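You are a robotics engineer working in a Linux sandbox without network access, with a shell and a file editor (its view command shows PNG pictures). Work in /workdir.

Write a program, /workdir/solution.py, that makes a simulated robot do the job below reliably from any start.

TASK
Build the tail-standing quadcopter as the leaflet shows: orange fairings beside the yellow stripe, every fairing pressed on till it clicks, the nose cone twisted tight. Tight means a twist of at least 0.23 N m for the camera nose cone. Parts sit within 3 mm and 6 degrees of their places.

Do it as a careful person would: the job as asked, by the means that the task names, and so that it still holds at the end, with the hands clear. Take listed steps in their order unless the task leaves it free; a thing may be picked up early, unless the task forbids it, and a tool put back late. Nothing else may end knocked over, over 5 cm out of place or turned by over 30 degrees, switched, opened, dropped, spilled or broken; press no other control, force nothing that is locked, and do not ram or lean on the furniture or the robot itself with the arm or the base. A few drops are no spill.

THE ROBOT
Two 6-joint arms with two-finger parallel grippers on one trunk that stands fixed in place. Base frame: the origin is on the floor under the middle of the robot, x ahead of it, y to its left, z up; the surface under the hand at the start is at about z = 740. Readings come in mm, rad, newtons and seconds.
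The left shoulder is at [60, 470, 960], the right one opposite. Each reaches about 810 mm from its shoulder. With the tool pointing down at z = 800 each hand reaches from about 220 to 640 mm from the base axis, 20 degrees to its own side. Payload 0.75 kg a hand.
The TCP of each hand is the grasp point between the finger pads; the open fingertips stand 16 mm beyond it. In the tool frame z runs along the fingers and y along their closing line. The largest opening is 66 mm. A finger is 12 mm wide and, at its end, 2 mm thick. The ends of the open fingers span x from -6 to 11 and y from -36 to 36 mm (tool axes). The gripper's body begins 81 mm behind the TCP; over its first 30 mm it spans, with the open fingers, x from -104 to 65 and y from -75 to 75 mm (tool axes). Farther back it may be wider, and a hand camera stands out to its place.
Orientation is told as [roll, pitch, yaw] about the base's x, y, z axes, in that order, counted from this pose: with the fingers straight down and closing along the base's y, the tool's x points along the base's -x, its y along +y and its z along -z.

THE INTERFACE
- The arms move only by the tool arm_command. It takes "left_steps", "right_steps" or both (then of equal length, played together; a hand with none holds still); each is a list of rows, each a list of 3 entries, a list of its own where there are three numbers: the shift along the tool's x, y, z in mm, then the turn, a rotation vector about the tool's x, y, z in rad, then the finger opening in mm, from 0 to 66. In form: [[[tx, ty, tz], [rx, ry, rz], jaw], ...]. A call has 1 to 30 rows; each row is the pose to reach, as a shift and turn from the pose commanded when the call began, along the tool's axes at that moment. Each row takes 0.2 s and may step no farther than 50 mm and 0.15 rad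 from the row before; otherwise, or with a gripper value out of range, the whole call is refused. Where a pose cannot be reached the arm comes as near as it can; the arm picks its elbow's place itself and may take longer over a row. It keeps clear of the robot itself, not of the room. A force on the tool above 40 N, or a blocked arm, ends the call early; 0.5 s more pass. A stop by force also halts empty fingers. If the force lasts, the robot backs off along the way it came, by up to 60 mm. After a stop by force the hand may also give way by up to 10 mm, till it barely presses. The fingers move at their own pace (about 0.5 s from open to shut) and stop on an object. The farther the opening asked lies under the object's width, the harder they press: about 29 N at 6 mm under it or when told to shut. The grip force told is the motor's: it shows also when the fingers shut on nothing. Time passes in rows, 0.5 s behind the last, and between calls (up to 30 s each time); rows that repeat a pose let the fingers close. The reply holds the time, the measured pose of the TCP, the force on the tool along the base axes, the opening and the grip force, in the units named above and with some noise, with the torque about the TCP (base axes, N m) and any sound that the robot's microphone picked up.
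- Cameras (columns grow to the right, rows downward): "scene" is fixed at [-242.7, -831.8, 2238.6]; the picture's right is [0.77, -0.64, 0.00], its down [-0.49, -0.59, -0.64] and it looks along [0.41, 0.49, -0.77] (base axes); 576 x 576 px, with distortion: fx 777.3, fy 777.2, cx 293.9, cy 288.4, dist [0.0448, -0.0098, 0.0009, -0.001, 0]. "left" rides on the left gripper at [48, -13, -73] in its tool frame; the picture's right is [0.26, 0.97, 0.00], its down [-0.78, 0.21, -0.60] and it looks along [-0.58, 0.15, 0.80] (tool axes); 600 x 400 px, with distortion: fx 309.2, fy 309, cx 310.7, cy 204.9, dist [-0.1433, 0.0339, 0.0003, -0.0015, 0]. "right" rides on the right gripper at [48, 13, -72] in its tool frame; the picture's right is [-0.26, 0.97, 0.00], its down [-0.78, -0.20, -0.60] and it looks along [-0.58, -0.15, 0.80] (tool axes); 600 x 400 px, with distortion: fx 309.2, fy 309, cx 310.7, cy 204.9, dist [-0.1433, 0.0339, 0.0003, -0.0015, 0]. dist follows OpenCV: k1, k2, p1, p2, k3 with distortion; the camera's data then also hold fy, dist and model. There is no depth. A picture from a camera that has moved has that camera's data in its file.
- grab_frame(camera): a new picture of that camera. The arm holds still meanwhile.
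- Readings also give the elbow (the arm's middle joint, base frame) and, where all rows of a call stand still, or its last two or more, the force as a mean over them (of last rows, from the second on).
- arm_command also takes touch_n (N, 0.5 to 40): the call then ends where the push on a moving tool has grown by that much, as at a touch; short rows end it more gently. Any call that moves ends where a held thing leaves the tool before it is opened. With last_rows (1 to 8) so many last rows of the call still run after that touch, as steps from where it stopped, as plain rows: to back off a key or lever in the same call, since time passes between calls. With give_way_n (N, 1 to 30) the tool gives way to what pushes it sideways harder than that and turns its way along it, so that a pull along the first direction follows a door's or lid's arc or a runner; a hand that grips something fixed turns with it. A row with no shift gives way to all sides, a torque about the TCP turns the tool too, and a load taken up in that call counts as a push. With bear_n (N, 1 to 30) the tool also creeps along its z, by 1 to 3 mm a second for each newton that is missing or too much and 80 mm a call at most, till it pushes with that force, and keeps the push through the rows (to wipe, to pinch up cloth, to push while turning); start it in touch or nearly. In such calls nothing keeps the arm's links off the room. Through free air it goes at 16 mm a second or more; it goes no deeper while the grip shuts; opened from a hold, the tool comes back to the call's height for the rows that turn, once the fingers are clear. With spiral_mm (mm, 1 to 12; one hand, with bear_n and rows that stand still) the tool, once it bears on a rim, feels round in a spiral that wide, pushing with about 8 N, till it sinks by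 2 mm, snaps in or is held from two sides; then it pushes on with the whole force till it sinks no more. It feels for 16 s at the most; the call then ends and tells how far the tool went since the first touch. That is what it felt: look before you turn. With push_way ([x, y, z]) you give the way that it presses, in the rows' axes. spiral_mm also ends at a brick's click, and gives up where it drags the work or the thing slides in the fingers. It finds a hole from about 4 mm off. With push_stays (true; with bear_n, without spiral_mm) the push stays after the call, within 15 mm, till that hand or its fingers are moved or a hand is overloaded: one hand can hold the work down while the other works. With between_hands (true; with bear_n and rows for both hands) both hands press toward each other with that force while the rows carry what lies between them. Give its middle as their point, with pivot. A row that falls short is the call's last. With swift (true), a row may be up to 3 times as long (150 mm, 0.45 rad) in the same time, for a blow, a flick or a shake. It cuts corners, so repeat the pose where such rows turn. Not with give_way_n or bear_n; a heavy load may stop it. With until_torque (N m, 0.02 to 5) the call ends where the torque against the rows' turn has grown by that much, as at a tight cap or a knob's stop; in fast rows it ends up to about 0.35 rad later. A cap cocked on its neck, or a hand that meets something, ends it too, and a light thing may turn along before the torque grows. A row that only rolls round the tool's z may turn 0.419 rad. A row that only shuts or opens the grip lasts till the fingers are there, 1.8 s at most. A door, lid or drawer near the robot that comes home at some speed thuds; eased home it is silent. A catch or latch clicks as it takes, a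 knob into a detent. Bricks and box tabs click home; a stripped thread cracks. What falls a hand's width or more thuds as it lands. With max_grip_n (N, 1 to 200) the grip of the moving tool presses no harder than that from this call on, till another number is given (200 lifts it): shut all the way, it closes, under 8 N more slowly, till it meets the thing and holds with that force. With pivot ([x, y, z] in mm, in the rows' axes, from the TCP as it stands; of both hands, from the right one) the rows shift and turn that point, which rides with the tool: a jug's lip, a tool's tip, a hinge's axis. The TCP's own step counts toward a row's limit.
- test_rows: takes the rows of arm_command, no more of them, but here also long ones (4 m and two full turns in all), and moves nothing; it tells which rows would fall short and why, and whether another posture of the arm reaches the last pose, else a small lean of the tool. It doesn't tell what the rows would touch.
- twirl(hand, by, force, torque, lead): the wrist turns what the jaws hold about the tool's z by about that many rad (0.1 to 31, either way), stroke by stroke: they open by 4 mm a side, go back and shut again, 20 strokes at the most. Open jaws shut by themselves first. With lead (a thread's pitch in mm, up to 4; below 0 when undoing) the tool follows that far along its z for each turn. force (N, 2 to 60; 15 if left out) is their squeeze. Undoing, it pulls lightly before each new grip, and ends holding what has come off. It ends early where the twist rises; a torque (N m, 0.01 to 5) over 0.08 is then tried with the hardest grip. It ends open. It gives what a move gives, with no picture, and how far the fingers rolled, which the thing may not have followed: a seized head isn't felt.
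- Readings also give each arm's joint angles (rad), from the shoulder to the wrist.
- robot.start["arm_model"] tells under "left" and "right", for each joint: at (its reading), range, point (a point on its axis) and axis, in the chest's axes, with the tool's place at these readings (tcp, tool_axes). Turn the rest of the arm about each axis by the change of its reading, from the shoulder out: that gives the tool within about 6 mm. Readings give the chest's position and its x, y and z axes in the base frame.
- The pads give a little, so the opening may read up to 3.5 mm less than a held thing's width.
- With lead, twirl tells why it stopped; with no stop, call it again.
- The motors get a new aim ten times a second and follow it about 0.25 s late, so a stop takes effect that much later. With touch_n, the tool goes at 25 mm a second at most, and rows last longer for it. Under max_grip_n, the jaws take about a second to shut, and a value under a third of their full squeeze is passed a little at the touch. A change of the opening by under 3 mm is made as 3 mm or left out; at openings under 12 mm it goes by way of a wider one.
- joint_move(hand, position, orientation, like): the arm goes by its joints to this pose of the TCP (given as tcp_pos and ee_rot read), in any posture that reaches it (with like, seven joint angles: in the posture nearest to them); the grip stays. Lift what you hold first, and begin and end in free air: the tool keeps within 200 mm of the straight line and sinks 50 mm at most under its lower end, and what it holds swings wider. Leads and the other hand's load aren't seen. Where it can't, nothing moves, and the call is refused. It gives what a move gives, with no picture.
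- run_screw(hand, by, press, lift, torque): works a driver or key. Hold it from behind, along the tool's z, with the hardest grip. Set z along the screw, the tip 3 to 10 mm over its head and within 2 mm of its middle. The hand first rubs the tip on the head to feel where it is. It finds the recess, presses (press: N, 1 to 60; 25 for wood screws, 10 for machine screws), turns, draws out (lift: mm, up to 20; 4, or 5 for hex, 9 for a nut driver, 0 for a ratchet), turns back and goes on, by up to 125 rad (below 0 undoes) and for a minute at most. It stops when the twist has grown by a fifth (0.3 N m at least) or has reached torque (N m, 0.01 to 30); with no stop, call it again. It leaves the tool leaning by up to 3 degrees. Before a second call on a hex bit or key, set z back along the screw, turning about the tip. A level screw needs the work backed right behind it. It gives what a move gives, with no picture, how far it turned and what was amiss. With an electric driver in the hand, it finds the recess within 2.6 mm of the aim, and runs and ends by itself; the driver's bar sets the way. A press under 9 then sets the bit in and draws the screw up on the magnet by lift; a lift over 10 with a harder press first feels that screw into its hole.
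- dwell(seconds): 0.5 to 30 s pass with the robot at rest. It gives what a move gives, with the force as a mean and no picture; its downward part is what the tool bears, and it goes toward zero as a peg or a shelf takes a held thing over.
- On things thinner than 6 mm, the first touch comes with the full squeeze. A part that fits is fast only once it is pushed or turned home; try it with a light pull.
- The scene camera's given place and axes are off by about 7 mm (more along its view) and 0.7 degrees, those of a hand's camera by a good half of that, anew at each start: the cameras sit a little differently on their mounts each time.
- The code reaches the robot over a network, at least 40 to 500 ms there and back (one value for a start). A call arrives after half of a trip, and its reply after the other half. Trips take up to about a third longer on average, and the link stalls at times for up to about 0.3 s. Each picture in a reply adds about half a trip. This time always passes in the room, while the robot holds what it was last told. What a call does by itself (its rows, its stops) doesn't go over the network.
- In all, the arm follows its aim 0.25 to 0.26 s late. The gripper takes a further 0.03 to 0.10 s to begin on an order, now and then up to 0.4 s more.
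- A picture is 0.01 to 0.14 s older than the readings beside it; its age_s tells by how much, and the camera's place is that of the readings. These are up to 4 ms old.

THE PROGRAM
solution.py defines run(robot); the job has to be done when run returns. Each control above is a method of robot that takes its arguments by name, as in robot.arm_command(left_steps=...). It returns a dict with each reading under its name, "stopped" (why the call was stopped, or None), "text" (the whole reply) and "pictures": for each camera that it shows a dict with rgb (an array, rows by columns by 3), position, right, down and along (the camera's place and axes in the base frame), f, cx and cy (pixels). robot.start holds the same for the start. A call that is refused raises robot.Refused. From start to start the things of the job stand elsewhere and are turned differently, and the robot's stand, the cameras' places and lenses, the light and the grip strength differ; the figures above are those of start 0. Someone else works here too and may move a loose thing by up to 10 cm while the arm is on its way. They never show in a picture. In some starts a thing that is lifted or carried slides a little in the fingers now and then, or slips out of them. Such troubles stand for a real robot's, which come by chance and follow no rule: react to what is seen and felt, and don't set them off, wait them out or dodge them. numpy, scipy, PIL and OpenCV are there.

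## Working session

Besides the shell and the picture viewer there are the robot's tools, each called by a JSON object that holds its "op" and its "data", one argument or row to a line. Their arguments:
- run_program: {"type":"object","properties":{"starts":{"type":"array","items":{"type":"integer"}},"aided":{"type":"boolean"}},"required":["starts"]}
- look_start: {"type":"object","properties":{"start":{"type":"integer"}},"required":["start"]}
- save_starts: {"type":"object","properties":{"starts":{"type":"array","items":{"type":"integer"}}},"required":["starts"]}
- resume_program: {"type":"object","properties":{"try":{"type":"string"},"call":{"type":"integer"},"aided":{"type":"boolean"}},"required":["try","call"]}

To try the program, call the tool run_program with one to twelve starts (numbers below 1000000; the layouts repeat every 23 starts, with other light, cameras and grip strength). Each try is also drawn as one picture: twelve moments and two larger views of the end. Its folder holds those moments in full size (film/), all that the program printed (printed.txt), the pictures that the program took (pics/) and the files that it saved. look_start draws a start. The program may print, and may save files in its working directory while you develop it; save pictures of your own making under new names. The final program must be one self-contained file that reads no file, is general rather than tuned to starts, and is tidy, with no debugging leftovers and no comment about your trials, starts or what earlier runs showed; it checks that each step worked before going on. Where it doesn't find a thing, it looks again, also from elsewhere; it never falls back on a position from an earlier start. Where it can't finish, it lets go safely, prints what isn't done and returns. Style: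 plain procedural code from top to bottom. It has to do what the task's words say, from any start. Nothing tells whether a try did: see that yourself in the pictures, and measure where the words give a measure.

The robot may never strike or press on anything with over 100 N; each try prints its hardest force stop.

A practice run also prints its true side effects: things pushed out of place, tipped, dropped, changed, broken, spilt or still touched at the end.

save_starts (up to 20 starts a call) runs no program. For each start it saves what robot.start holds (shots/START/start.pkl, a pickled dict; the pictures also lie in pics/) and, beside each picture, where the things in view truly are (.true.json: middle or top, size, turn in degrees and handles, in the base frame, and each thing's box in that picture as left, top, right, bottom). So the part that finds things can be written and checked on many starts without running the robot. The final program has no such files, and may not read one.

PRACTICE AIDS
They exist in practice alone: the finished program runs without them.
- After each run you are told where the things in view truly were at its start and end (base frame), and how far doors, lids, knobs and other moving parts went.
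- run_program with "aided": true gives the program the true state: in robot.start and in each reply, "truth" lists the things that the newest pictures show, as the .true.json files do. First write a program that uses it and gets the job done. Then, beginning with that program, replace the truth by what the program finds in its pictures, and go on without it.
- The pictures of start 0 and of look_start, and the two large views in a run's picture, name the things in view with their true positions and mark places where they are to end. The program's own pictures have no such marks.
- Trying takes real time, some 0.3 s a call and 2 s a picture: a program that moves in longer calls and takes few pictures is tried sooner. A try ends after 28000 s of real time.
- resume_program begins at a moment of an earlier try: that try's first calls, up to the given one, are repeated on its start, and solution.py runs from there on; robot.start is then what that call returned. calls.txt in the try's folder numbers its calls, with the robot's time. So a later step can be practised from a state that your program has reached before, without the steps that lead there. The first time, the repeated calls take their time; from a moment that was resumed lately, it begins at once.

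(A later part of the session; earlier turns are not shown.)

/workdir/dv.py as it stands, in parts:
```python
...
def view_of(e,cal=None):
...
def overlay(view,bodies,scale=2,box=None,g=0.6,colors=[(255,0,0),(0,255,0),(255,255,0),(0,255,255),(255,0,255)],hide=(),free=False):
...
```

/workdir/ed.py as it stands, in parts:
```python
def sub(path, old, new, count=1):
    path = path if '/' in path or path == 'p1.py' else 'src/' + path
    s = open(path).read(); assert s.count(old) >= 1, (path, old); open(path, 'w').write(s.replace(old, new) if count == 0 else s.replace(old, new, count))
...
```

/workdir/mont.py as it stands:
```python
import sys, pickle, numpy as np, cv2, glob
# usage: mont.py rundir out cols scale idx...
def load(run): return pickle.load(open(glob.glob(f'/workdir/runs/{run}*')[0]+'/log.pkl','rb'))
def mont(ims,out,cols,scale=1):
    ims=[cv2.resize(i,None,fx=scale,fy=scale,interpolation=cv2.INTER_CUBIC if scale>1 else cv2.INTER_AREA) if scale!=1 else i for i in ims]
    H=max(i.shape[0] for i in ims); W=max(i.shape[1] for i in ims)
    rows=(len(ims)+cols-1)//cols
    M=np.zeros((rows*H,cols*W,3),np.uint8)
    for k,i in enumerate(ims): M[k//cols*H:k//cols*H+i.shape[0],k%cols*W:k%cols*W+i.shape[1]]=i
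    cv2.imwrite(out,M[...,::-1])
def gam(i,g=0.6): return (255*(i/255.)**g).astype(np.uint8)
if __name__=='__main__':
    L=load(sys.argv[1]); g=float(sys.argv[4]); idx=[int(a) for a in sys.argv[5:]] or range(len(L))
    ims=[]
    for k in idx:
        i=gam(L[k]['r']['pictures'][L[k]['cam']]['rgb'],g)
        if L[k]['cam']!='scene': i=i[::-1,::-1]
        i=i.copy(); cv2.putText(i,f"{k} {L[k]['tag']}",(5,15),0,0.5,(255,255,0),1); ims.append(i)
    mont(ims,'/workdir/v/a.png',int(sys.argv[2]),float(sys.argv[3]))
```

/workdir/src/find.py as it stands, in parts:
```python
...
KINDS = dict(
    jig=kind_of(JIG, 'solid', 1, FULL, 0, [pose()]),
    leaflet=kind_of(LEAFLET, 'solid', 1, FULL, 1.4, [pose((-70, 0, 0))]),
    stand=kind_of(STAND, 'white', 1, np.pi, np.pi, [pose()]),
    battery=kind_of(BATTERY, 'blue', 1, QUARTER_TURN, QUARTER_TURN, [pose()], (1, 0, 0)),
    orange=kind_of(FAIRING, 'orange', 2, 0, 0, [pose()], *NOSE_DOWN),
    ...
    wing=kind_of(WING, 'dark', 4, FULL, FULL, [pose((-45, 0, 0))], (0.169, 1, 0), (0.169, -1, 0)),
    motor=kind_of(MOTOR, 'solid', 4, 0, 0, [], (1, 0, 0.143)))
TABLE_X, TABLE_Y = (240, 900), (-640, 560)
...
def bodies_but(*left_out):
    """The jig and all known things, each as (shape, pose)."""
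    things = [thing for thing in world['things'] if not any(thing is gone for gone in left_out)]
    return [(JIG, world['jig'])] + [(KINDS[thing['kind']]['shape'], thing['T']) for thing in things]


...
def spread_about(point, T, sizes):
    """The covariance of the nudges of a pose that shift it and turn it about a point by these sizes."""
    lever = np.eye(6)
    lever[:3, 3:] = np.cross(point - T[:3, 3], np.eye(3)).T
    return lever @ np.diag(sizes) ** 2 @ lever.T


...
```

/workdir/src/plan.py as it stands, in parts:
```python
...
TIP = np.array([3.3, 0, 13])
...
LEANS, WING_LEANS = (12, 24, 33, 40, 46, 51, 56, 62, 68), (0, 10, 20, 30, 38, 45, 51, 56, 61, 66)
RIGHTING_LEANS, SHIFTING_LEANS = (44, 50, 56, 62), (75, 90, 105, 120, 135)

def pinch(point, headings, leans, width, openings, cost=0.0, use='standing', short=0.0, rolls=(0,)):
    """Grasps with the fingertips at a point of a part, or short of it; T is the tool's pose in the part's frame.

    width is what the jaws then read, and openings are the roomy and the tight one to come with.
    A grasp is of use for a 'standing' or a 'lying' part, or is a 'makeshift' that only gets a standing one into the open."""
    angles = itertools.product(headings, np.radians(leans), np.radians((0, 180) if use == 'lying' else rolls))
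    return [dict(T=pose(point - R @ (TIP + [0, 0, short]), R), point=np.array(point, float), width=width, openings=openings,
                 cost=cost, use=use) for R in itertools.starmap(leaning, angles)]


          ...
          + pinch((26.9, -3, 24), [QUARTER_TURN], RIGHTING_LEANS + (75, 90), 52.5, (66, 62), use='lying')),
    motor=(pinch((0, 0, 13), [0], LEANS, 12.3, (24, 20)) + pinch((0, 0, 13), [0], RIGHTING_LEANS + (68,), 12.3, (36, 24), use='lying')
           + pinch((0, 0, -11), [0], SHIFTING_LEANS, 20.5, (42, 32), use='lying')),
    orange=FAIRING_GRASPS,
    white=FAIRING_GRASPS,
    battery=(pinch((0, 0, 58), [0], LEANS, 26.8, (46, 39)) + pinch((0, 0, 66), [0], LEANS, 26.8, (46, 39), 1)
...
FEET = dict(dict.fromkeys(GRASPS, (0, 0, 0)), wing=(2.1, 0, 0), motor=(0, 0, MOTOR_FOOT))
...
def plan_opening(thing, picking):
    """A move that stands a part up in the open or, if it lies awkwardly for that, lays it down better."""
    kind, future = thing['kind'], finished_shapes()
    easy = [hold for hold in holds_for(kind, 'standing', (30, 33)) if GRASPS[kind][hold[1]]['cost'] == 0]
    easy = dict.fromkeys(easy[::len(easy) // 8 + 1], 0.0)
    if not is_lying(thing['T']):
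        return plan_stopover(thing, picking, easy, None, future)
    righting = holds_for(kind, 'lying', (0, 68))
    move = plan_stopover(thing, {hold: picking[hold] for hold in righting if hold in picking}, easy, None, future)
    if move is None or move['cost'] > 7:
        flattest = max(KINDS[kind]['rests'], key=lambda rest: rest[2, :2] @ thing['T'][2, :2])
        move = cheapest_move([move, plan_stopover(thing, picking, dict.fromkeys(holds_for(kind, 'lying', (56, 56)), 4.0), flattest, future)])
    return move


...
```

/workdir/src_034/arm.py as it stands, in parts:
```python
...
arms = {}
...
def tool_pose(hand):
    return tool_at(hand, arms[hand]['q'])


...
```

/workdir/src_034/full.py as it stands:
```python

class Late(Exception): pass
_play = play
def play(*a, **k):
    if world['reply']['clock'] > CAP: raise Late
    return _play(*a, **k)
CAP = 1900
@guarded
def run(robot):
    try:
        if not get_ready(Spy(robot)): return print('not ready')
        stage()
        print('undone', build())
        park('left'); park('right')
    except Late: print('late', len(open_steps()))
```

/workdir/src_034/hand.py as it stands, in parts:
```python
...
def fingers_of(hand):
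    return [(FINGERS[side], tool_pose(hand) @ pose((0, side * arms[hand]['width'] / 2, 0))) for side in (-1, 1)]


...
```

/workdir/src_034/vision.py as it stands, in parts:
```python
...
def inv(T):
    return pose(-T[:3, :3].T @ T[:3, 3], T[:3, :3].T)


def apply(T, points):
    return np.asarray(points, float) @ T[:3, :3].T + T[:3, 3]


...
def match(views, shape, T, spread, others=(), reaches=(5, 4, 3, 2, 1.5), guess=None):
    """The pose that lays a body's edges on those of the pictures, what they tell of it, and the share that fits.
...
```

View /workdir/v/a.png

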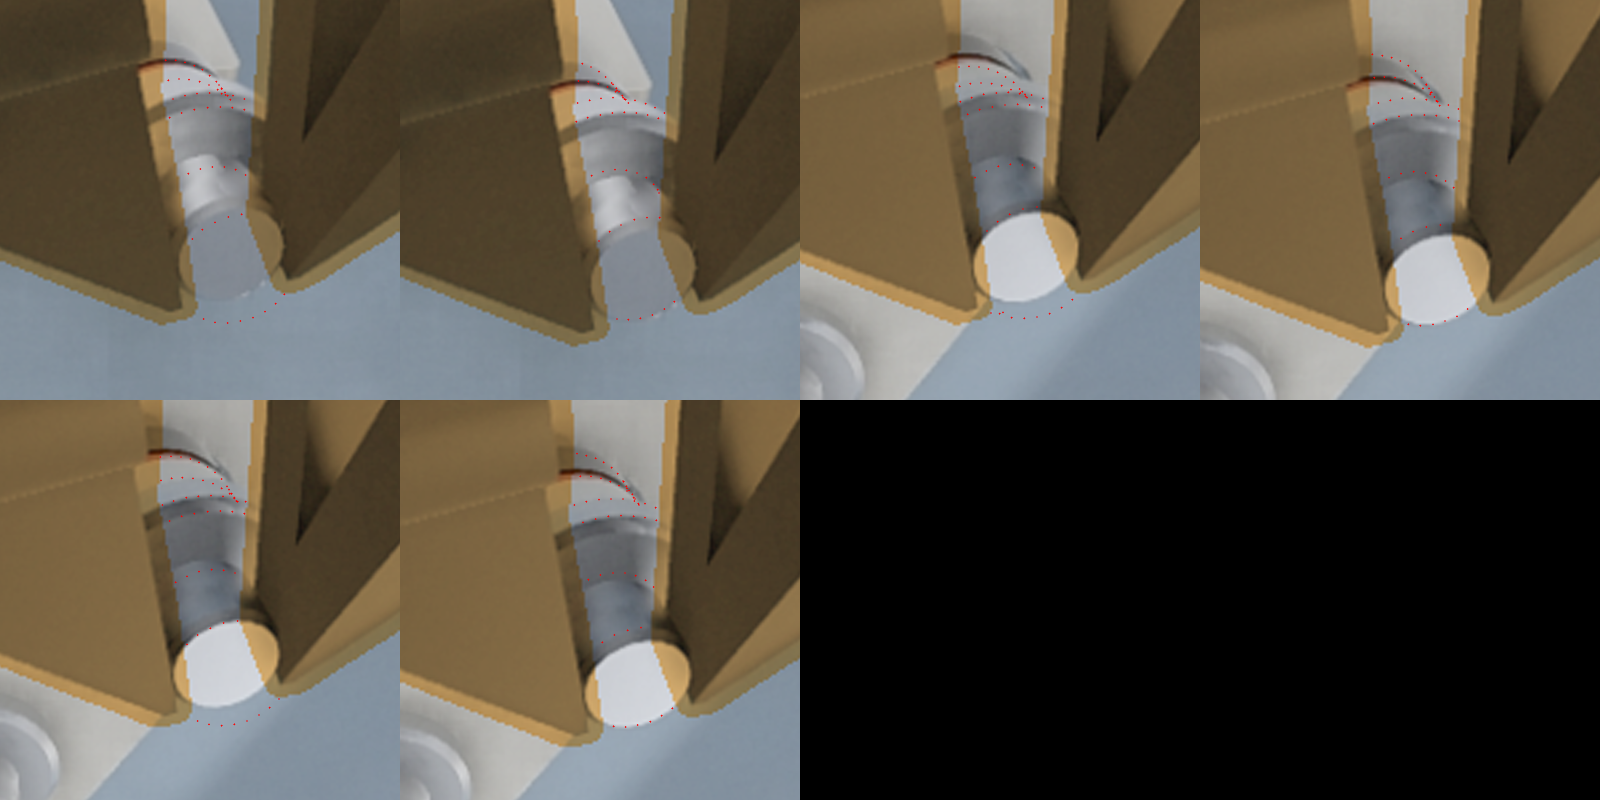

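```bash
cd /workdir && cat > q7.py <<'EOF'
from dv import *
import sys
def swollen(shape, by):
    return dict(shape, hulls=[(planes - [0,0,0,by], middle, radius + by, corners) for planes, middle, radius, corners in shape['hulls']])
ims=[]
for run,kinds in [a.split(':') for a in sys.argv[1:]]:
  L=load(run)
  for e in L:
    hand=e['cam']
    if hand=='scene' or not e['snap'][1][hand]['held'] or e['snap'][1][hand]['held']['kind'] not in kinds.split(','): continue
    v=view_of(e); t=arms[hand]['held']; tool=tool_pose(hand); grip=t['grip']; shape=KINDS[t['kind']]['shape']
    local=dict(v,T=inv(tool)@v['T']); others=[(b,inv(tool)@T) for b,T in bodies_but(t)]
    spread=spread_about(TIP,grip,[1.5,.6,1.5,.015,.05,.015])
    a=match([local],shape,grip,spread,others,(9,7,5,4,3,2,1.5))
    l2=dict(local,free=np.ones_like(v['free'])); o2=others+[(swollen(b,1.5),inv(tool)@T) for b,T in fingers_of(hand)]
    b=match([l2],shape,grip,spread,o2,(9,7,5,4,3,2,1.5))
    foot=lambda f: apply(tool@f['T'],FEET[t['kind']])
    print(run[9:],e['n'],t['kind'],'%.0f'%np.degrees(np.arccos(-t['grasp']['T'][2,2])),'old %.2f %3.0f new %.2f %3.0f'%(a['share'],a['count'],b['share'],b['count']),foot(b)-foot(a))
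    if len(ims)<12 and len(ims)<=e['n']/30: 
        p=apply(b['T'],[0,0,0]); ims.append(cv2.resize(overlay(l2,[(shape,b['T'])],4,(p,170,170),0.5,hide=o2),(330,330)))
mont(ims,'v/a.png',4)
EOF
python3 q7.py 035_start92:motor 034_start70:motor 034_start72:motor 035_start100:motor | head -64
```

```text
92 132 motor 12 old 0.57  79 new 0.55  82 [-0.04  0.    0.01]
92 150 motor 62 old 0.45  31 new 0.41  31 [-0.28  0.06  0.21]
92 153 motor 62 old 0.40  25 new 0.41  31 [-0.47  0.31 -0.25]
92 163 motor 62 old 0.40  27 new 0.42  33 [-0.22  0.05  0.12]
92 173 motor 62 old 0.46  29 new 0.47  36 [-0.18  0.02  0.5 ]
92 186 motor 62 old 0.23  12 new 0.25  18 [0.28 0.29 0.75]
92 194 motor 62 old 0.68  57 new 0.65  59 [ 0.05  0.05 -0.02]
92 201 motor 62 old 0.76  65 new 0.75  68 [ 0.02  0.03 -0.02]
70 235 motor 40 old 0.55  87 new 0.54  91 [0.   0.01 0.03]
70 240 motor 40 old 0.53  63 new 0.52  69 [ 0.    0.01 -0.07]
70 258 motor 33 old 0.53  85 new 0.54  91 [ 0.    0.02 -0.04]
70 263 motor 33 old 0.50  64 new 0.50  68 [-0.01 -0.01  0.04]
70 265 motor 33 old 0.66  66 new 0.64  68 [ 0.07 -0.04 -0.02]
70 267 motor 33 old 0.64  64 new 0.61  66 [-0.01 -0.08 -0.06]
70 269 motor 33 old 0.54  54 new 0.54  58 [ 0.04 -0.03  0.02]
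70 271 motor 33 old 0.57  59 new 0.57  63 [0.04 0.04 0.07]
70 273 motor 33 old 0.58  60 new 0.58  64 [-0.    0.01 -0.01]
70 275 motor 33 old 0.55  58 new 0.55  61 [-0. -0. -0.]
70 292 motor 40 old 0.55  98 new 0.55 101 [ 0.01  0.03 -0.03]
70 299 motor 40 old 0.53  76 new 0.54  81 [-0.    0.01 -0.01]
70 301 motor 40 old 0.53  60 new 0.52  62 [ 0.   -0.01  0.  ]
70 303 motor 40 old 0.55  61 new 0.57  65 [ 0.02  0.01 -0.02]
70 305 motor 40 old 0.60  66 new 0.61  70 [ 0.01  0.01 -0.  ]
70 320 motor 33 old 0.49  78 new 0.48  81 [-0.02 -0.01  0.  ]
70 332 motor 33 old 0.62  78 new 0.63  83 [-0.02 -0.03  0.01]
70 334 motor 33 old 0.63  61 new 0.64  66 [-0.02 -0.07 -0.  ]
70 336 motor 33 old 0.64  62 new 0.64  66 [-0.04 -0.05 -0.02]
70 357 motor 24 old 0.52  85 new 0.51  86 [ 0.02  0.03 -0.  ]
70 364 motor 24 old 0.60  78 new 0.59  79 [-0.03  0.04 -0.01]
72 229 motor 33 old 0.60  99 new 0.62 105 [-0.05 -0.02  0.08]
72 237 motor 33 old 0.55  76 new 0.57  83 [ 0.07  0.01 -0.12]
72 246 motor 33 old 0.60  66 new 0.60  72 [-0.04 -0.01  0.03]
72 263 motor 24 old 0.56  91 new 0.58  98 [-0.01  0.04  0.01]
72 269 motor 24 old 0.65  79 new 0.65  83 [-0.03  0.03  0.01]
72 287 motor 12 old 0.56  86 new 0.57  90 [-0.03  0.   -0.  ]
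72 298 motor 12 old 0.59  91 new 0.60  96 [-0.02  0.    0.01]
72 306 motor 12 old 0.65  78 new 0.64  81 [-0.01 -0.11 -0.04]
72 308 motor 12 old 0.76  70 new 0.76  76 [-0.07  0.01 -0.02]
72 310 motor 12 old 0.77  71 new 0.76  76 [-0.02  0.01 -0.04]
72 312 motor 12 old 0.77  71 new 0.76  75 [-0.12  0.05 -0.03]
72 328 motor 12 old 0.51  77 new 0.51  79 [-0.   -0.   -0.04]
72 333 motor 12 old 0.68  81 new 0.67  84 [-0.   -0.01 -0.04]
100 88 motor 12 old 0.58  87 new 0.58  91 [0.01 0.03 0.06]
100 106 motor 62 old 0.41  22 new 0.35  17 [0.49 0.97 0.36]
100 108 motor 62 old 0.35  19 new 0.29  14 [ 0.51 -0.01 -0.08]
100 116 motor 62 old 0.42  23 new 0.36  19 [-0.01  0.01  0.15]
100 121 motor 62 old 0.45  26 new 0.39  21 [ 0.25  0.07 -0.23]
100 126 motor 62 old 0.42  24 new 0.39  21 [ 0.03 -0.02  0.17]
100 131 motor 62 old 0.42  25 new 0.38  20 [ 0.03 -0.03  0.11]
100 138 motor 62 old 0.52  30 new 0.46  24 [ 0.01 -0.02  0.05]
100 146 motor 62 old 0.48  28 new 0.44  23 [-0.09 -0.03  0.24]
100 151 motor 62 old 0.51  29 new 0.46  24 [-0.05 -0.04  0.14]
100 156 motor 62 old 0.49  28 new 0.44  24 [ 0.01 -0.02  0.06]
100 162 motor 62 old 0.48  27 new 0.46  24 [0.04 0.   0.07]
100 168 motor 62 old 0.47  27 new 0.41  22 [0.16 0.02 0.04]
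100 172 motor 62 old 0.44  26 new 0.44  24 [ 0.11 -0.04  0.06]
100 177 motor 62 old 0.47  27 new 0.45  24 [ 0.68  0.09 -0.48]
100 183 motor 62 old 0.44  25 new 0.44  24 [ 0.23 -0.   -0.03]
100 191 motor 62 old 0.44  26 new 0.39  22 [ 0.3  -0.04 -0.19]
100 196 motor 62 old 0.44  26 new 0.42  24 [ 0.25 -0.03 -0.13]
100 201 motor 62 old 0.44  26 new 0.45  25 [ 0.03 -0.08  0.05]
100 206 motor 62 old 0.44  26 new 0.46  26 [ 0.14 -0.07 -0.12]
100 212 motor 62 old 0.43  26 new 0.46  26 [ 0.21 -0.05 -0.13]
100 219 motor 62 old 0.44  26 new 0.39  23 [ 0.1  -0.06  0.12]
```

View /workdir/v/a.png

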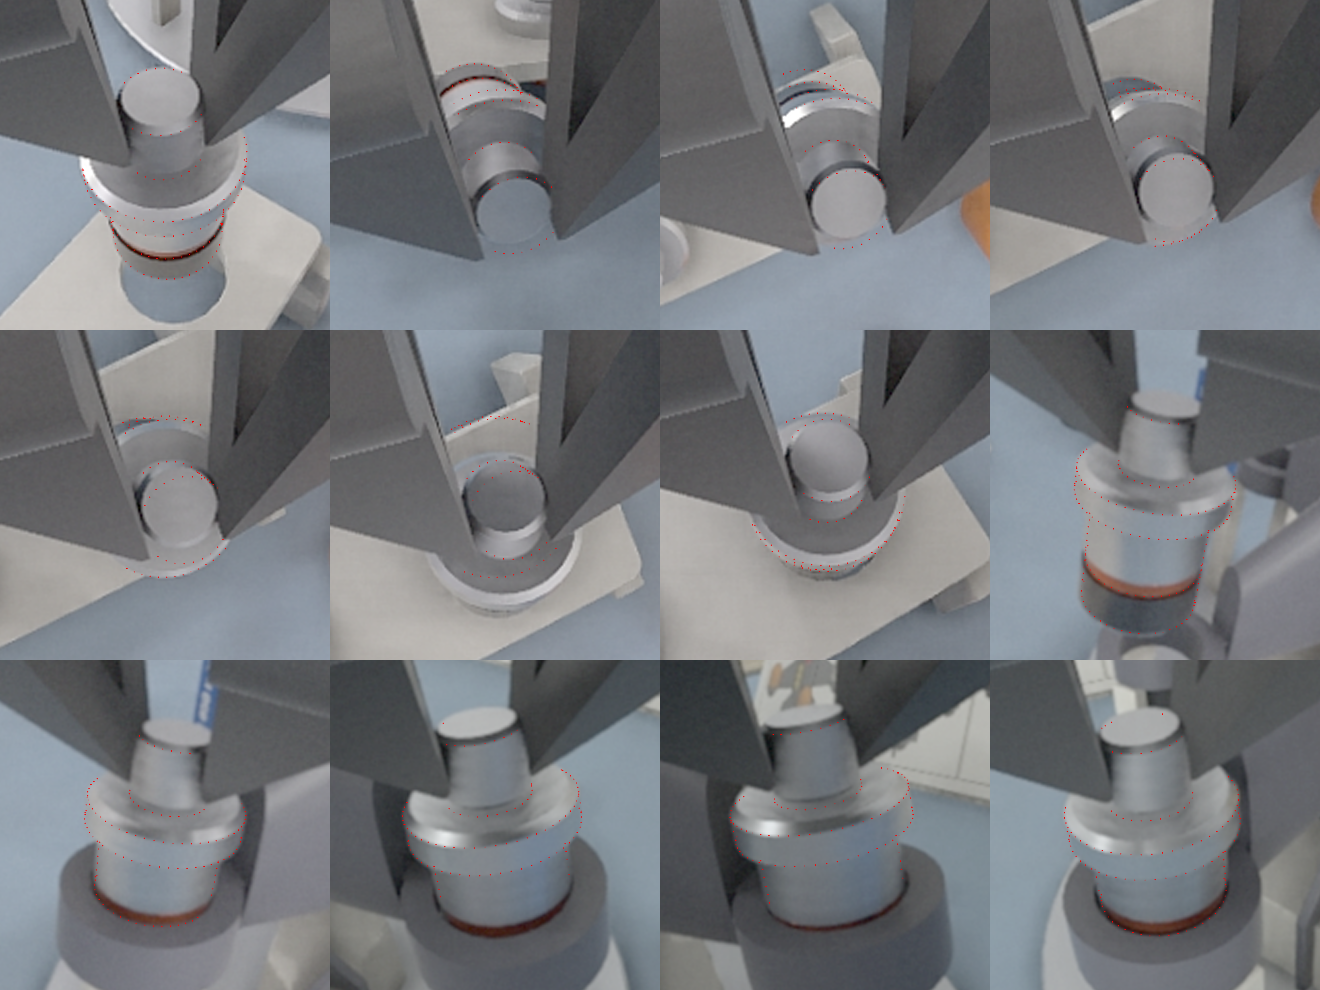

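```bash
cd /workdir && cat > edit3.py <<'EOF'
from ed import *
sub('find.py', "[], (1, 0, 0.143)))", "[], (1, 0, 0.143), (0, 0, -1)))")
sub('plan.py', "key=lambda rest: rest[2, :2] @ thing['T'][2, :2])", "key=lambda rest: rest[2, :2] @ thing['T'][2, :2] - abs(rest[2, 2]))")
sub('plan.py', """    A grasp is of use for a 'standing' or a 'lying' part, or is a 'makeshift' that only gets a standing one into the open.\"\"\"
    angles = itertools.product(headings, np.radians(leans), np.radians((0, 180) if use == 'lying' else rolls))
""", """    A grasp is of use for a 'standing' or a 'lying' part, or is a 'makeshift' that only gets a standing one into the open.\"\"\"
    angles = itertools.product(headings, np.radians(leans), np.radians(rolls or ((0, 180) if use == 'lying' else (0,))))
""")
sub('plan.py', "short=0.0, rolls=(0,)):", "short=0.0, rolls=None):")
sub('plan.py', """    motor=(pinch((0, 0, 13), [0], LEANS, 12.3, (24, 20)) + pinch((0, 0, 13), [0], RIGHTING_LEANS + (68,), 12.3, (36, 24), use='lying')
""", """    motor=(pinch((0, 0, 13), [0], LEANS, 12.3, (24, 20))
           + pinch((0, 0, 13), [0], RIGHTING_LEANS + (68,), 12.3, (36, 24), use='lying', rolls=(0,))
           + pinch((0, 0, 13), [0], RIGHTING_LEANS, 12.3, (36, 24), 6, 'lying', rolls=(180,))
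""")
sub('full.py', 'CAP = 1900', 'CAP = 2400')
EOF
python3 edit3.py && ./mk.sh dbg.py full.py && python3 lint.py | grep -v "unused local"; python3 -c "
from dv import *
print([r[:3].round(2) for r in KINDS['motor']['rests']])"; cp -r src src_036
```

```text
unused: ['D', 'checkpoint', 'finger_shape', 'os', 'restore', 'run', 'sys', 'tag', 'truth', 'wrap']
[array([[-0.14,  0.  ,  0.99,  5.25],
       [ 0.  , -1.  ,  0.  , -0.  ],
       [ 0.99,  0.  ,  0.14, 14.06]]), array([[ 1. ,  0. ,  0. ,  0. ],
       [ 0. , -1. ,  0. , -0. ],
       [ 0. ,  0. , -1. , 17.8]])]
```

{"op": "run_program", "data": {
  "starts": [101,102,103,104,105,106,107,108,109,110,113,118]
}}

```text
start 101: the program ran to its end; ended at 2025 s after 939 calls; force stops 1, the hardest at 40 N; side effects: none; picture: runs/036_start101/film.png
truly, at the start (base frame, mm): wing middle [547.0, 124.0, 772.0], turned -3.0 degrees; wing motor middle [347.0, -91.0, 771.0], turned 18.0 degrees; wing middle [634.0, 211.0, 772.0], turned -13.0 degrees; wing motor middle [363.0, -142.0, 771.0], turned 18.0 degrees; wing middle [554.0, 297.0, 772.0], turned 14.0 degrees; wing motor middle [380.0, -194.0, 771.0], turned 18.0 degrees; wing middle [516.0, 413.0, 772.0], turned 26.0 degrees; wing motor middle [396.0, -245.0, 771.0], turned 18.0 degrees; blue battery middle [685.0, -176.0, 777.0], turned -63.0 degrees; white fairing middle [470.0, -224.0, 761.0], turned 1.0 degrees; white fairing middle [590.0, -372.0, 761.0], turned 9.0 degrees; orange fairing middle [645.0, -105.0, 761.0], turned 7.0 degrees; orange fairing middle [540.0, -293.0, 761.0], turned 15.0 degrees; camera nose cone middle [683.0, -249.0, 778.0], turned -107.0 degrees; striped fuselage middle [525.0, 0.0, 812.0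], turned -90.0 degrees; motor stand middle [371.0, -168.0, 759.0], turned -72.0 degrees
truly, at the end (base frame, mm): wing middle [481.0, 44.0, 838.0], turned 136.0 degrees; wing motor middle [589.0, 64.0, 811.0], turned 77.0 degrees; wing middle [481.0, -44.0, 838.0], turned -134.0 degrees; wing motor middle [588.0, -64.0, 811.0], turned 2.0 degrees; wing middle [569.0, -44.0, 838.0], turned -45.0 degrees; wing middle [569.0, 44.0, 838.0], turned 45.0 degrees; white fairing middle [589.0, 63.0, 839.0], turned -33.0 degrees; white fairing middle [588.0, -64.0, 839.0], turned -7.0 degrees; orange fairing middle [462.0, -64.0, 839.0], turned -23.0 degrees; orange fairing middle [461.0, 63.0, 839.0], turned 36.0 degrees; camera nose cone middle [525.0, 0.0, 909.0], turned -91.0 degrees
undone []
real 6015 {'joint_move': 4, 'arm_command': 2324, 'grab_frame': 532, 'dwell': 37}

start 102: the program ran to its end; ended at 663 s after 313 calls; force stops 0; side effects: none; picture: runs/036_start102/film.png
truly, at the start (base frame, mm): wing middle [599.0, 149.0, 772.0], turned 15.0 degrees; wing motor middle [427.0, -219.0, 771.0], turned -18.0 degrees; wing middle [429.0, 264.0, 772.0], turned -26.0 degrees; wing motor middle [410.0, -271.0, 771.0], turned -18.0 degrees; wing middle [612.0, 235.0, 772.0], turned 34.0 degrees; wing motor middle [394.0, -322.0, 771.0], turned -18.0 degrees; wing middle [541.0, 383.0, 772.0], turned -10.0 degrees; wing motor middle [377.0, -374.0, 771.0], turned -18.0 degrees; blue battery middle [704.0, -122.0, 777.0], turned -55.0 degrees; white fairing middle [512.0, -146.0, 761.0], turned 29.0 degrees; white fairing middle [512.0, -258.0, 761.0], turned -14.0 degrees; orange fairing middle [576.0, -147.0, 761.0], turned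 -14.0 degrees; orange fairing middle [585.0, -248.0, 761.0], turned 22.0 degrees; camera nose cone middle [713.0, -216.0, 778.0], turned -93.0 degrees; striped fuselage middle [525.0, 0.0, 812.0], turned -90.0 degrees; motor stand middle [402.0, -296.0, 759.0], turned -108.0 degrees
truly, at the end (base frame, mm): wing middle [570.0, -44.0, 838.0], turned -45.0 degrees; wing motor middle [427.0, -219.0, 771.0], turned -18.0 degrees; wing middle [570.0, 45.0, 838.0], turned 45.0 degrees; wing motor middle [410.0, -271.0, 771.0], turned -18.0 degrees; wing middle [481.0, -44.0, 838.0], turned -135.0 degrees; wing motor middle [394.0, -322.0, 771.0], turned -18.0 degrees; wing middle [481.0, 45.0, 838.0], turned 135.0 degrees; wing motor middle [377.0, -374.0, 771.0], turned -18.0 degrees; blue battery middle [704.0, -122.0, 777.0], turned -55.0 degrees; white fairing middle [512.0, -146.0, 761.0], turned 29.0 degrees; white fairing middle [296.0, -184.0, 761.0], turned 9.0 degrees; orange fairing middle [576.0, -147.0, 761.0], turned -14.0 degrees; orange fairing middle [585.0, -248.0, 761.0], turned 22.0 degrees; camera nose cone middle [713.0, -216.0, 778.0], turned -93.0 degrees
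undone ['motor in ring 0', 'motor in ring 3', 'motor in ring 1', 'motor in ring 2', 'white in cap 0', 'white in cap 3', 'orange in cap 1', 'orange in cap 2', 'battery in bay 0', 'cone in nose 0']
real 944 {'joint_move': 1, 'arm_command': 674, 'grab_frame': 144, 'dwell': 14}

start 103: the simulator could not run this start; take another

start 104: the program ran to its end; ended at 1513 s after 720 calls; force stops 0; side effects: none; picture: runs/036_start104/film.png
truly, at the start (base frame, mm): wing middle [486.0, 124.0, 772.0], turned 22.0 degrees; wing motor middle [375.0, -211.0, 771.0], turned 33.0 degrees; wing middle [549.0, 213.0, 772.0], turned -8.0 degrees; wing motor middle [404.0, -256.0, 771.0], turned 33.0 degrees; wing middle [532.0, 271.0, 772.0], turned -2.0 degrees; wing motor middle [434.0, -301.0, 771.0], turned 33.0 degrees; wing middle [491.0, 363.0, 772.0], turned -19.0 degrees; wing motor middle [464.0, -346.0, 771.0], turned 33.0 degrees; blue battery middle [644.0, -168.0, 777.0], turned -37.0 degrees; white fairing middle [572.0, -237.0, 761.0], turned 32.0 degrees; white fairing middle [702.0, -325.0, 761.0], turned 29.0 degrees; orange fairing middle [559.0, -118.0, 761.0], turned -15.0 degrees; orange fairing middle [568.0, -331.0, 761.0], turned -25.0 degrees; camera nose cone middle [745.0, -180.0, 778.0], turned -102.0 degrees; striped fuselage middle [525.0, 0.0, 812.0], turned -90.0 degrees; motor stand middle [419.0, -278.0, 759.0], turned -57.0 degrees
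truly, at the end (base frame, mm): wing middle [569.0, 44.0, 838.0], turned 45.0 degrees; wing middle [481.0, 45.0, 838.0], turned 134.0 degrees; wing middle [568.0, -45.0, 838.0], turned -46.0 degrees; wing middle [481.0, -44.0, 838.0], turned -134.0 degrees; blue battery middle [525.0, 0.0, 858.0], turned 45.0 degrees; white fairing middle [589.0, 63.0, 839.0], turned 17.0 degrees; white fairing middle [588.0, -64.0, 839.0], turned 57.0 degrees; orange fairing middle [462.0, 64.0, 839.0], turned -110.0 degrees; orange fairing middle [462.0, -64.0, 839.0], turned -76.0 degrees; camera nose cone middle [525.0, 0.0, 909.0], turned -77.0 degrees
undone []
real 5352 {'joint_move': 1, 'arm_command': 1719, 'grab_frame': 259, 'dwell': 62}

start 105: the program ran to its end; ended at 734 s after 316 calls; force stops 0; side effects: none; picture: runs/036_start105/film.png
truly, at the start (base frame, mm): wing middle [493.0, 153.0, 772.0], turned -12.0 degrees; wing motor middle [445.0, -209.0, 771.0], turned 17.0 degrees; wing middle [628.0, 124.0, 772.0], turned -31.0 degrees; wing motor middle [461.0, -261.0, 771.0], turned 17.0 degrees; wing middle [419.0, 246.0, 772.0], turned 18.0 degrees; wing motor middle [476.0, -312.0, 771.0], turned 17.0 degrees; wing middle [426.0, 380.0, 772.0], turned 2.0 degrees; wing motor middle [492.0, -364.0, 771.0], turned 17.0 degrees; blue battery middle [645.0, -152.0, 777.0], turned -73.0 degrees; white fairing middle [478.0, -132.0, 761.0], turned 23.0 degrees; white fairing middle [656.0, -367.0, 761.0], turned -23.0 degrees; orange fairing middle [577.0, -169.0, 761.0], turned 14.0 degrees; orange fairing middle [564.0, -297.0, 761.0], turned 4.0 degrees; camera nose cone middle [639.0, -279.0, 778.0], turned -89.0 degrees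; striped fuselage middle [525.0, 0.0, 812.0], turned -90.0 degrees; motor stand middle [469.0, -287.0, 759.0], turned -73.0 degrees
truly, at the end (base frame, mm): wing middle [569.0, 45.0, 838.0], turned 45.0 degrees; wing motor middle [445.0, -209.0, 771.0], turned 17.0 degrees; wing middle [481.0, -44.0, 838.0], turned -134.0 degrees; wing motor middle [461.0, -261.0, 771.0], turned 17.0 degrees; wing middle [569.0, -44.0, 838.0], turned -45.0 degrees; wing motor middle [476.0, -312.0, 771.0], turned 17.0 degrees; wing middle [481.0, 45.0, 838.0], turned 135.0 degrees; wing motor middle [492.0, -364.0, 771.0], turned 17.0 degrees; blue battery middle [645.0, -152.0, 777.0], turned -73.0 degrees; white fairing middle [576.0, -474.0, 761.0], turned -37.0 degrees; white fairing middle [656.0, -367.0, 761.0], turned -23.0 degrees; orange fairing middle [296.0, -57.0, 761.0], turned -16.0 degrees; orange fairing middle [297.0, 63.0, 761.0], turned 131.0 degrees; camera nose cone middle [639.0, -279.0, 778.0], turned -89.0 degrees
undone ['motor in ring 0', 'motor in ring 3', 'motor in ring 1', 'motor in ring 2', 'white in cap 0', 'white in cap 3', 'orange in cap 1', 'orange in cap 2', 'battery in bay 0', 'cone in nose 0']
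real 998 {'joint_move': 2, 'arm_command': 729, 'grab_frame': 168, 'dwell': 15}

start 106: the program ran to its end; ended at 1481 s after 693 calls; force stops 0; side effects: none; picture: runs/036_start106/film.png
truly, at the start (base frame, mm): wing middle [561.0, 143.0, 772.0], turned -37.0 degrees; wing motor middle [350.0, -181.0, 771.0], turned 16.0 degrees; wing middle [533.0, 235.0, 772.0], turned 3.0 degrees; wing motor middle [364.0, -233.0, 771.0], turned 16.0 degrees; wing middle [586.0, 304.0, 772.0], turned 1.0 degrees; wing middle [464.0, 321.0, 772.0], turned 32.0 degrees; wing motor middle [393.0, -337.0, 771.0], turned 16.0 degrees; blue battery middle [697.0, -188.0, 777.0], turned -61.0 degrees; white fairing middle [590.0, -225.0, 761.0], turned 7.0 degrees; white fairing middle [485.0, -330.0, 761.0], turned -18.0 degrees; orange fairing middle [525.0, -182.0, 761.0], turned 4.0 degrees; orange fairing middle [571.0, -326.0, 761.0], turned -30.0 degrees; camera nose cone middle [664.0, -285.0, 778.0], turned -120.0 degrees; striped fuselage middle [525.0, 0.0, 812.0], turned -90.0 degrees; motor stand middle [371.0, -259.0, 759.0], turned -74.0 degrees
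truly, at the end (base frame, mm): wing middle [481.0, 45.0, 838.0], turned 135.0 degrees; wing motor middle [589.0, 63.0, 811.0], turned 6.0 degrees; wing middle [569.0, -45.0, 838.0], turned -46.0 degrees; wing middle [481.0, -44.0, 838.0], turned -135.0 degrees; wing motor middle [461.0, 64.0, 811.0], turned 84.0 degrees; wing middle [569.0, 44.0, 838.0], turned 45.0 degrees; wing motor middle [462.0, -63.0, 811.0], turned 116.0 degrees; white fairing middle [589.0, 63.0, 839.0], turned 61.0 degrees; white fairing middle [588.0, -64.0, 839.0], turned -42.0 degrees; orange fairing middle [461.0, -63.0, 839.0], turned -57.0 degrees; orange fairing middle [461.0, 64.0, 839.0], turned -136.0 degrees; camera nose cone middle [525.0, 0.0, 909.0], turned -90.0 degrees
undone []
real 5282 {'joint_move': 2, 'arm_command': 1849, 'grab_frame': 252, 'dwell': 28}

start 107: the program ran to its end; ended at 1603 s after 793 calls; force stops 0; side effects: none; picture: runs/036_start107/film.png
truly, at the start (base frame, mm): wing middle [435.0, 144.0, 772.0], turned 25.0 degrees; wing motor middle [336.0, -192.0, 771.0], turned 38.0 degrees; wing middle [479.0, 215.0, 772.0], turned 5.0 degrees; wing motor middle [369.0, -235.0, 771.0], turned 38.0 degrees; wing middle [434.0, 296.0, 772.0], turned -32.0 degrees; wing motor middle [401.0, -277.0, 771.0], turned 38.0 degrees; wing middle [463.0, 405.0, 772.0], turned -15.0 degrees; wing motor middle [434.0, -320.0, 771.0], turned 38.0 degrees; blue battery middle [638.0, -175.0, 777.0], turned -69.0 degrees; white fairing middle [654.0, -122.0, 761.0], turned 3.0 degrees; white fairing middle [639.0, -361.0, 761.0], turned 34.0 degrees; orange fairing middle [637.0, -53.0, 761.0], turned -34.0 degrees; orange fairing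 middle [573.0, -223.0, 761.0], turned 16.0 degrees; camera nose cone middle [688.0, -260.0, 778.0], turned -57.0 degrees; motor stand middle [385.0, -256.0, 759.0], turned -52.0 degrees; striped fuselage middle [525.0, 0.0, 812.0], turned -90.0 degrees
truly, at the end (base frame, mm): wing middle [570.0, 44.0, 838.0], turned 45.0 degrees; wing middle [570.0, -44.0, 838.0], turned -45.0 degrees; wing motor middle [461.0, -63.0, 811.0], turned 110.0 degrees; wing middle [481.0, -44.0, 838.0], turned -135.0 degrees; wing middle [481.0, 44.0, 838.0], turned 134.0 degrees; white fairing middle [589.0, -63.0, 839.0], turned 105.0 degrees; white fairing middle [589.0, 64.0, 839.0], turned -130.0 degrees; orange fairing middle [462.0, 64.0, 839.0], turned -17.0 degrees; orange fairing middle [461.0, -63.0, 839.0], turned -43.0 degrees; camera nose cone middle [525.0, 0.0, 909.0], turned -91.0 degrees; motor stand middle [385.0, -256.0, 759.0], turned -52.0 degrees
undone []
real 5606 {'joint_move': 1, 'arm_command': 1905, 'grab_frame': 321, 'dwell': 53}

start 108: the program ran to its end; ended at 1468 s after 673 calls; force stops 1, the hardest at 40 N; side effects: none; picture: runs/036_start108/film.png
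truly, at the start (base frame, mm): wing middle [420.0, 103.0, 772.0], turned -12.0 degrees; wing motor middle [428.0, -108.0, 771.0], turned 17.0 degrees; wing middle [552.0, 138.0, 772.0], turned -2.0 degrees; wing motor middle [443.0, -160.0, 771.0], turned 17.0 degrees; wing middle [503.0, 277.0, 772.0], turned -18.0 degrees; wing motor middle [459.0, -212.0, 771.0], turned 17.0 degrees; wing middle [498.0, 412.0, 772.0], turned -24.0 degrees; wing motor middle [475.0, -263.0, 771.0], turned 17.0 degrees; blue battery middle [638.0, -130.0, 777.0], turned -70.0 degrees; white fairing middle [650.0, -237.0, 761.0], turned 8.0 degrees; white fairing middle [579.0, -232.0, 761.0], turned -38.0 degrees; orange fairing middle [577.0, -146.0, 761.0], turned -3.0 degrees; orange fairing middle [587.0, -302.0, 761.0], turned 1.0 degrees; camera nose cone middle [753.0, -171.0, 778.0], turned -65.0 degrees; motor stand middle [451.0, -186.0, 759.0], turned -73.0 degrees; striped fuselage middle [525.0, 0.0, 812.0], turned -90.0 degrees
truly, at the end (base frame, mm): wing middle [481.0, 45.0, 838.0], turned 134.0 degrees; wing motor middle [588.0, 63.0, 811.0], turned -31.0 degrees; wing middle [570.0, -44.0, 838.0], turned -44.0 degrees; wing motor middle [589.0, -63.0, 811.0], turned 21.0 degrees; wing middle [481.0, -44.0, 838.0], turned -135.0 degrees; wing motor middle [462.0, 64.0, 811.0], turned 37.0 degrees; wing middle [569.0, 44.0, 838.0], turned 45.0 degrees; white fairing middle [589.0, -63.0, 839.0], turned 119.0 degrees; white fairing middle [588.0, 64.0, 839.0], turned 152.0 degrees; orange fairing middle [462.0, 64.0, 839.0], turned -101.0 degrees; orange fairing middle [462.0, -64.0, 839.0], turned 8.0 degrees; camera nose cone middle [525.0, 0.0, 909.0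], turned -91.0 degrees
undone []
real 5316 {'joint_move': 4, 'arm_command': 1699, 'grab_frame': 305, 'dwell': 23}

start 109: the program ran to its end; ended at 1762 s after 759 calls; force stops 1, the hardest at 40 N; side effects: none; picture: runs/036_start109/film.png
truly, at the start (base frame, mm): wing middle [490.0, 37.0, 772.0], turned 20.0 degrees; wing motor middle [385.0, -225.0, 771.0], turned 15.0 degrees; wing middle [528.0, 130.0, 772.0], turned -6.0 degrees; wing motor middle [399.0, -277.0, 771.0], turned 15.0 degrees; wing middle [420.0, 188.0, 772.0], turned -33.0 degrees; wing motor middle [413.0, -329.0, 771.0], turned 15.0 degrees; wing middle [472.0, 291.0, 772.0], turned -5.0 degrees; wing motor middle [427.0, -381.0, 771.0], turned 15.0 degrees; blue battery middle [666.0, -274.0, 777.0], turned -57.0 degrees; white fairing middle [660.0, -210.0, 761.0], turned -25.0 degrees; white fairing middle [635.0, -376.0, 761.0], turned 29.0 degrees; orange fairing middle [600.0, -277.0, 761.0], turned -23.0 degrees; orange fairing middle [529.0, -429.0, 761.0], turned 18.0 degrees; camera nose cone middle [756.0, -320.0, 778.0], turned -62.0 degrees; striped fuselage middle [525.0, -100.0, 812.0], turned -90.0 degrees; motor stand middle [406.0, -303.0, 759.0], turned -75.0 degrees
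truly, at the end (base frame, mm): wing middle [570.0, -56.0, 838.0], turned 44.0 degrees; wing motor middle [589.0, -37.0, 811.0], turned -38.0 degrees; wing middle [569.0, -144.0, 838.0], turned -46.0 degrees; wing motor middle [588.0, -164.0, 811.0], turned -63.0 degrees; wing middle [481.0, -55.0, 838.0], turned 134.0 degrees; wing motor middle [462.0, -36.0, 811.0], turned -78.0 degrees; wing middle [481.0, -144.0, 838.0], turned -134.0 degrees; wing motor middle [462.0, -164.0, 811.0], turned 96.0 degrees; blue battery middle [525.0, -100.0, 858.0], turned -45.0 degrees; white fairing middle [589.0, -37.0, 839.0], turned 141.0 degrees; white fairing middle [588.0, -164.0, 839.0], turned 81.0 degrees; orange fairing middle [462.0, -164.0, 839.0], turned -68.0 degrees; orange fairing middle [462.0, -35.0, 839.0], turned -63.0 degrees; camera nose cone middle [525.0, -100.0, 909.0], turned -91.0 degrees
undone []
real 5863 {'joint_move': 9, 'arm_command': 2208, 'grab_frame': 331, 'dwell': 54}

start 110: the program ran to its end; ended at 1302 s after 619 calls; force stops 0; side effects: none; picture: runs/036_start110/film.png
truly, at the start (base frame, mm): wing middle [569.0, 132.0, 772.0], turned -36.0 degrees; wing motor middle [421.0, -115.0, 771.0], turned 25.0 degrees; wing middle [457.0, 219.0, 772.0], turned -16.0 degrees; wing motor middle [445.0, -163.0, 771.0], turned 25.0 degrees; wing middle [569.0, 292.0, 772.0], turned 17.0 degrees; wing motor middle [468.0, -212.0, 771.0], turned 25.0 degrees; wing middle [474.0, 384.0, 772.0], turned -2.0 degrees; wing motor middle [491.0, -261.0, 771.0], turned 25.0 degrees; blue battery middle [651.0, -208.0, 777.0], turned -18.0 degrees; white fairing middle [570.0, -242.0, 761.0], turned 14.0 degrees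; white fairing middle [682.0, -346.0, 761.0], turned -31.0 degrees; orange fairing middle [617.0, -142.0, 761.0], turned -4.0 degrees; orange fairing middle [605.0, -318.0, 761.0], turned 22.0 degrees; camera nose cone middle [763.0, -230.0, 778.0], turned -97.0 degrees; motor stand middle [456.0, -188.0, 759.0], turned -65.0 degrees; striped fuselage middle [525.0, 0.0, 812.0], turned -90.0 degrees
truly, at the end (base frame, mm): wing middle [481.0, 45.0, 838.0], turned 134.0 degrees; wing middle [569.0, 44.0, 838.0], turned 45.0 degrees; wing middle [481.0, -44.0, 838.0], turned -135.0 degrees; white fairing middle [589.0, 64.0, 839.0], turned 57.0 degrees; orange fairing middle [461.0, -63.0, 839.0], turned 56.0 degrees; orange fairing middle [462.0, 65.0, 839.0], turned -82.0 degrees; camera nose cone middle [525.0, 0.0, 909.0], turned -90.0 degrees
undone []
real 5092 {'joint_move': 2, 'arm_command': 1700, 'grab_frame': 238, 'dwell': 20}

start 113: the program ran to its end; ended at 1318 s after 598 calls; force stops 0; side effects: none; picture: runs/036_start113/film.png
truly, at the start (base frame, mm): wing middle [426.0, 155.0, 772.0], turned -8.0 degrees; wing motor middle [461.0, -124.0, 771.0], turned -32.0 degrees; wing middle [586.0, 194.0, 772.0], turned 8.0 degrees; wing motor middle [433.0, -169.0, 771.0], turned -32.0 degrees; wing middle [455.0, 233.0, 772.0], turned 17.0 degrees; wing motor middle [404.0, -215.0, 771.0], turned -32.0 degrees; wing middle [438.0, 386.0, 772.0], turned 36.0 degrees; wing motor middle [376.0, -261.0, 771.0], turned -32.0 degrees; blue battery middle [692.0, -82.0, 777.0], turned -24.0 degrees; white fairing middle [538.0, -230.0, 761.0], turned -11.0 degrees; white fairing middle [553.0, -390.0, 761.0], turned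 6.0 degrees; orange fairing middle [565.0, -163.0, 761.0], turned 23.0 degrees; orange fairing middle [477.0, -346.0, 761.0], turned 4.0 degrees; camera nose cone middle [661.0, -254.0, 778.0], turned -75.0 degrees; motor stand middle [419.0, -192.0, 759.0], turned -122.0 degrees; striped fuselage middle [525.0, 0.0, 812.0], turned -90.0 degrees
truly, at the end (base frame, mm): wing middle [480.0, -44.0, 838.0], turned -136.0 degrees; wing motor middle [588.0, -63.0, 811.0], turned 38.0 degrees; wing middle [569.0, -44.0, 838.0], turned -45.0 degrees; wing motor middle [589.0, 62.0, 811.0], turned -54.0 degrees; wing middle [481.0, 45.0, 838.0], turned 134.0 degrees; wing motor middle [462.0, 65.0, 811.0], turned 52.0 degrees; wing middle [569.0, 44.0, 838.0], turned 44.0 degrees; blue battery middle [692.0, -82.0, 777.0], turned -24.0 degrees; white fairing middle [589.0, 63.0, 839.0], turned 164.0 degrees; white fairing middle [588.0, -63.0, 839.0], turned -174.0 degrees; orange fairing middle [462.0, 65.0, 839.0], turned 74.0 degrees; orange fairing middle [460.0, -63.0, 839.0], turned -33.0 degrees; camera nose cone middle [661.0, -254.0, 778.0], turned -75.0 degrees
undone ['battery in bay 0', 'cone in nose 0']
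real 5073 {'joint_move': 1, 'arm_command': 1509, 'grab_frame': 218, 'dwell': 29}

start 118: the program ran to its end; ended at 1404 s after 637 calls; force stops 0; side effects: none; picture: runs/036_start118/film.png
truly, at the start (base frame, mm): wing middle [493.0, 62.0, 772.0], turned 19.0 degrees; wing motor middle [502.0, -246.0, 771.0], turned -3.0 degrees; wing middle [552.0, 133.0, 772.0], turned 7.0 degrees; wing motor middle [499.0, -300.0, 771.0], turned -3.0 degrees; wing middle [543.0, 201.0, 772.0], turned 6.0 degrees; wing motor middle [496.0, -354.0, 771.0], turned -3.0 degrees; wing middle [536.0, 310.0, 772.0], turned 7.0 degrees; wing motor middle [494.0, -408.0, 771.0], turned -3.0 degrees; blue battery middle [670.0, -306.0, 777.0], turned -26.0 degrees; white fairing middle [642.0, -232.0, 761.0], turned 27.0 degrees; white fairing middle [604.0, -479.0, 761.0], turned -29.0 degrees; orange fairing middle [594.0, -291.0, 761.0], turned 6.0 degrees; orange fairing middle [637.0, -405.0, 761.0], turned -1.0 degrees; camera nose cone middle [742.0, -315.0, 778.0], turned -84.0 degrees; striped fuselage middle [525.0, -100.0, 812.0], turned -90.0 degrees; motor stand middle [498.0, -327.0, 759.0], turned -93.0 degrees
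truly, at the end (base frame, mm): wing middle [569.0, -56.0, 838.0], turned 45.0 degrees; wing motor middle [589.0, -37.0, 811.0], turned -5.0 degrees; wing middle [569.0, -144.0, 838.0], turned -44.0 degrees; wing motor middle [462.0, -163.0, 811.0], turned -63.0 degrees; wing middle [481.0, -144.0, 838.0], turned -134.0 degrees; wing motor middle [460.0, -37.0, 811.0], turned 138.0 degrees; wing middle [480.0, -56.0, 838.0], turned 136.0 degrees; wing motor middle [588.0, -163.0, 811.0], turned 28.0 degrees; blue battery middle [525.0, -100.0, 858.0], turned 45.0 degrees; white fairing middle [589.0, -163.0, 839.0], turned 84.0 degrees; white fairing middle [589.0, -37.0, 839.0], turned 60.0 degrees; orange fairing middle [462.0, -164.0, 839.0], turned -124.0 degrees; orange fairing middle [461.0, -37.0, 839.0], turned 22.0 degrees; camera nose cone middle [525.0, -100.0, 909.0], turned -91.0 degrees
undone []
real 5449 {'joint_move': 1, 'arm_command': 1826, 'grab_frame': 317, 'dwell': 25}
```

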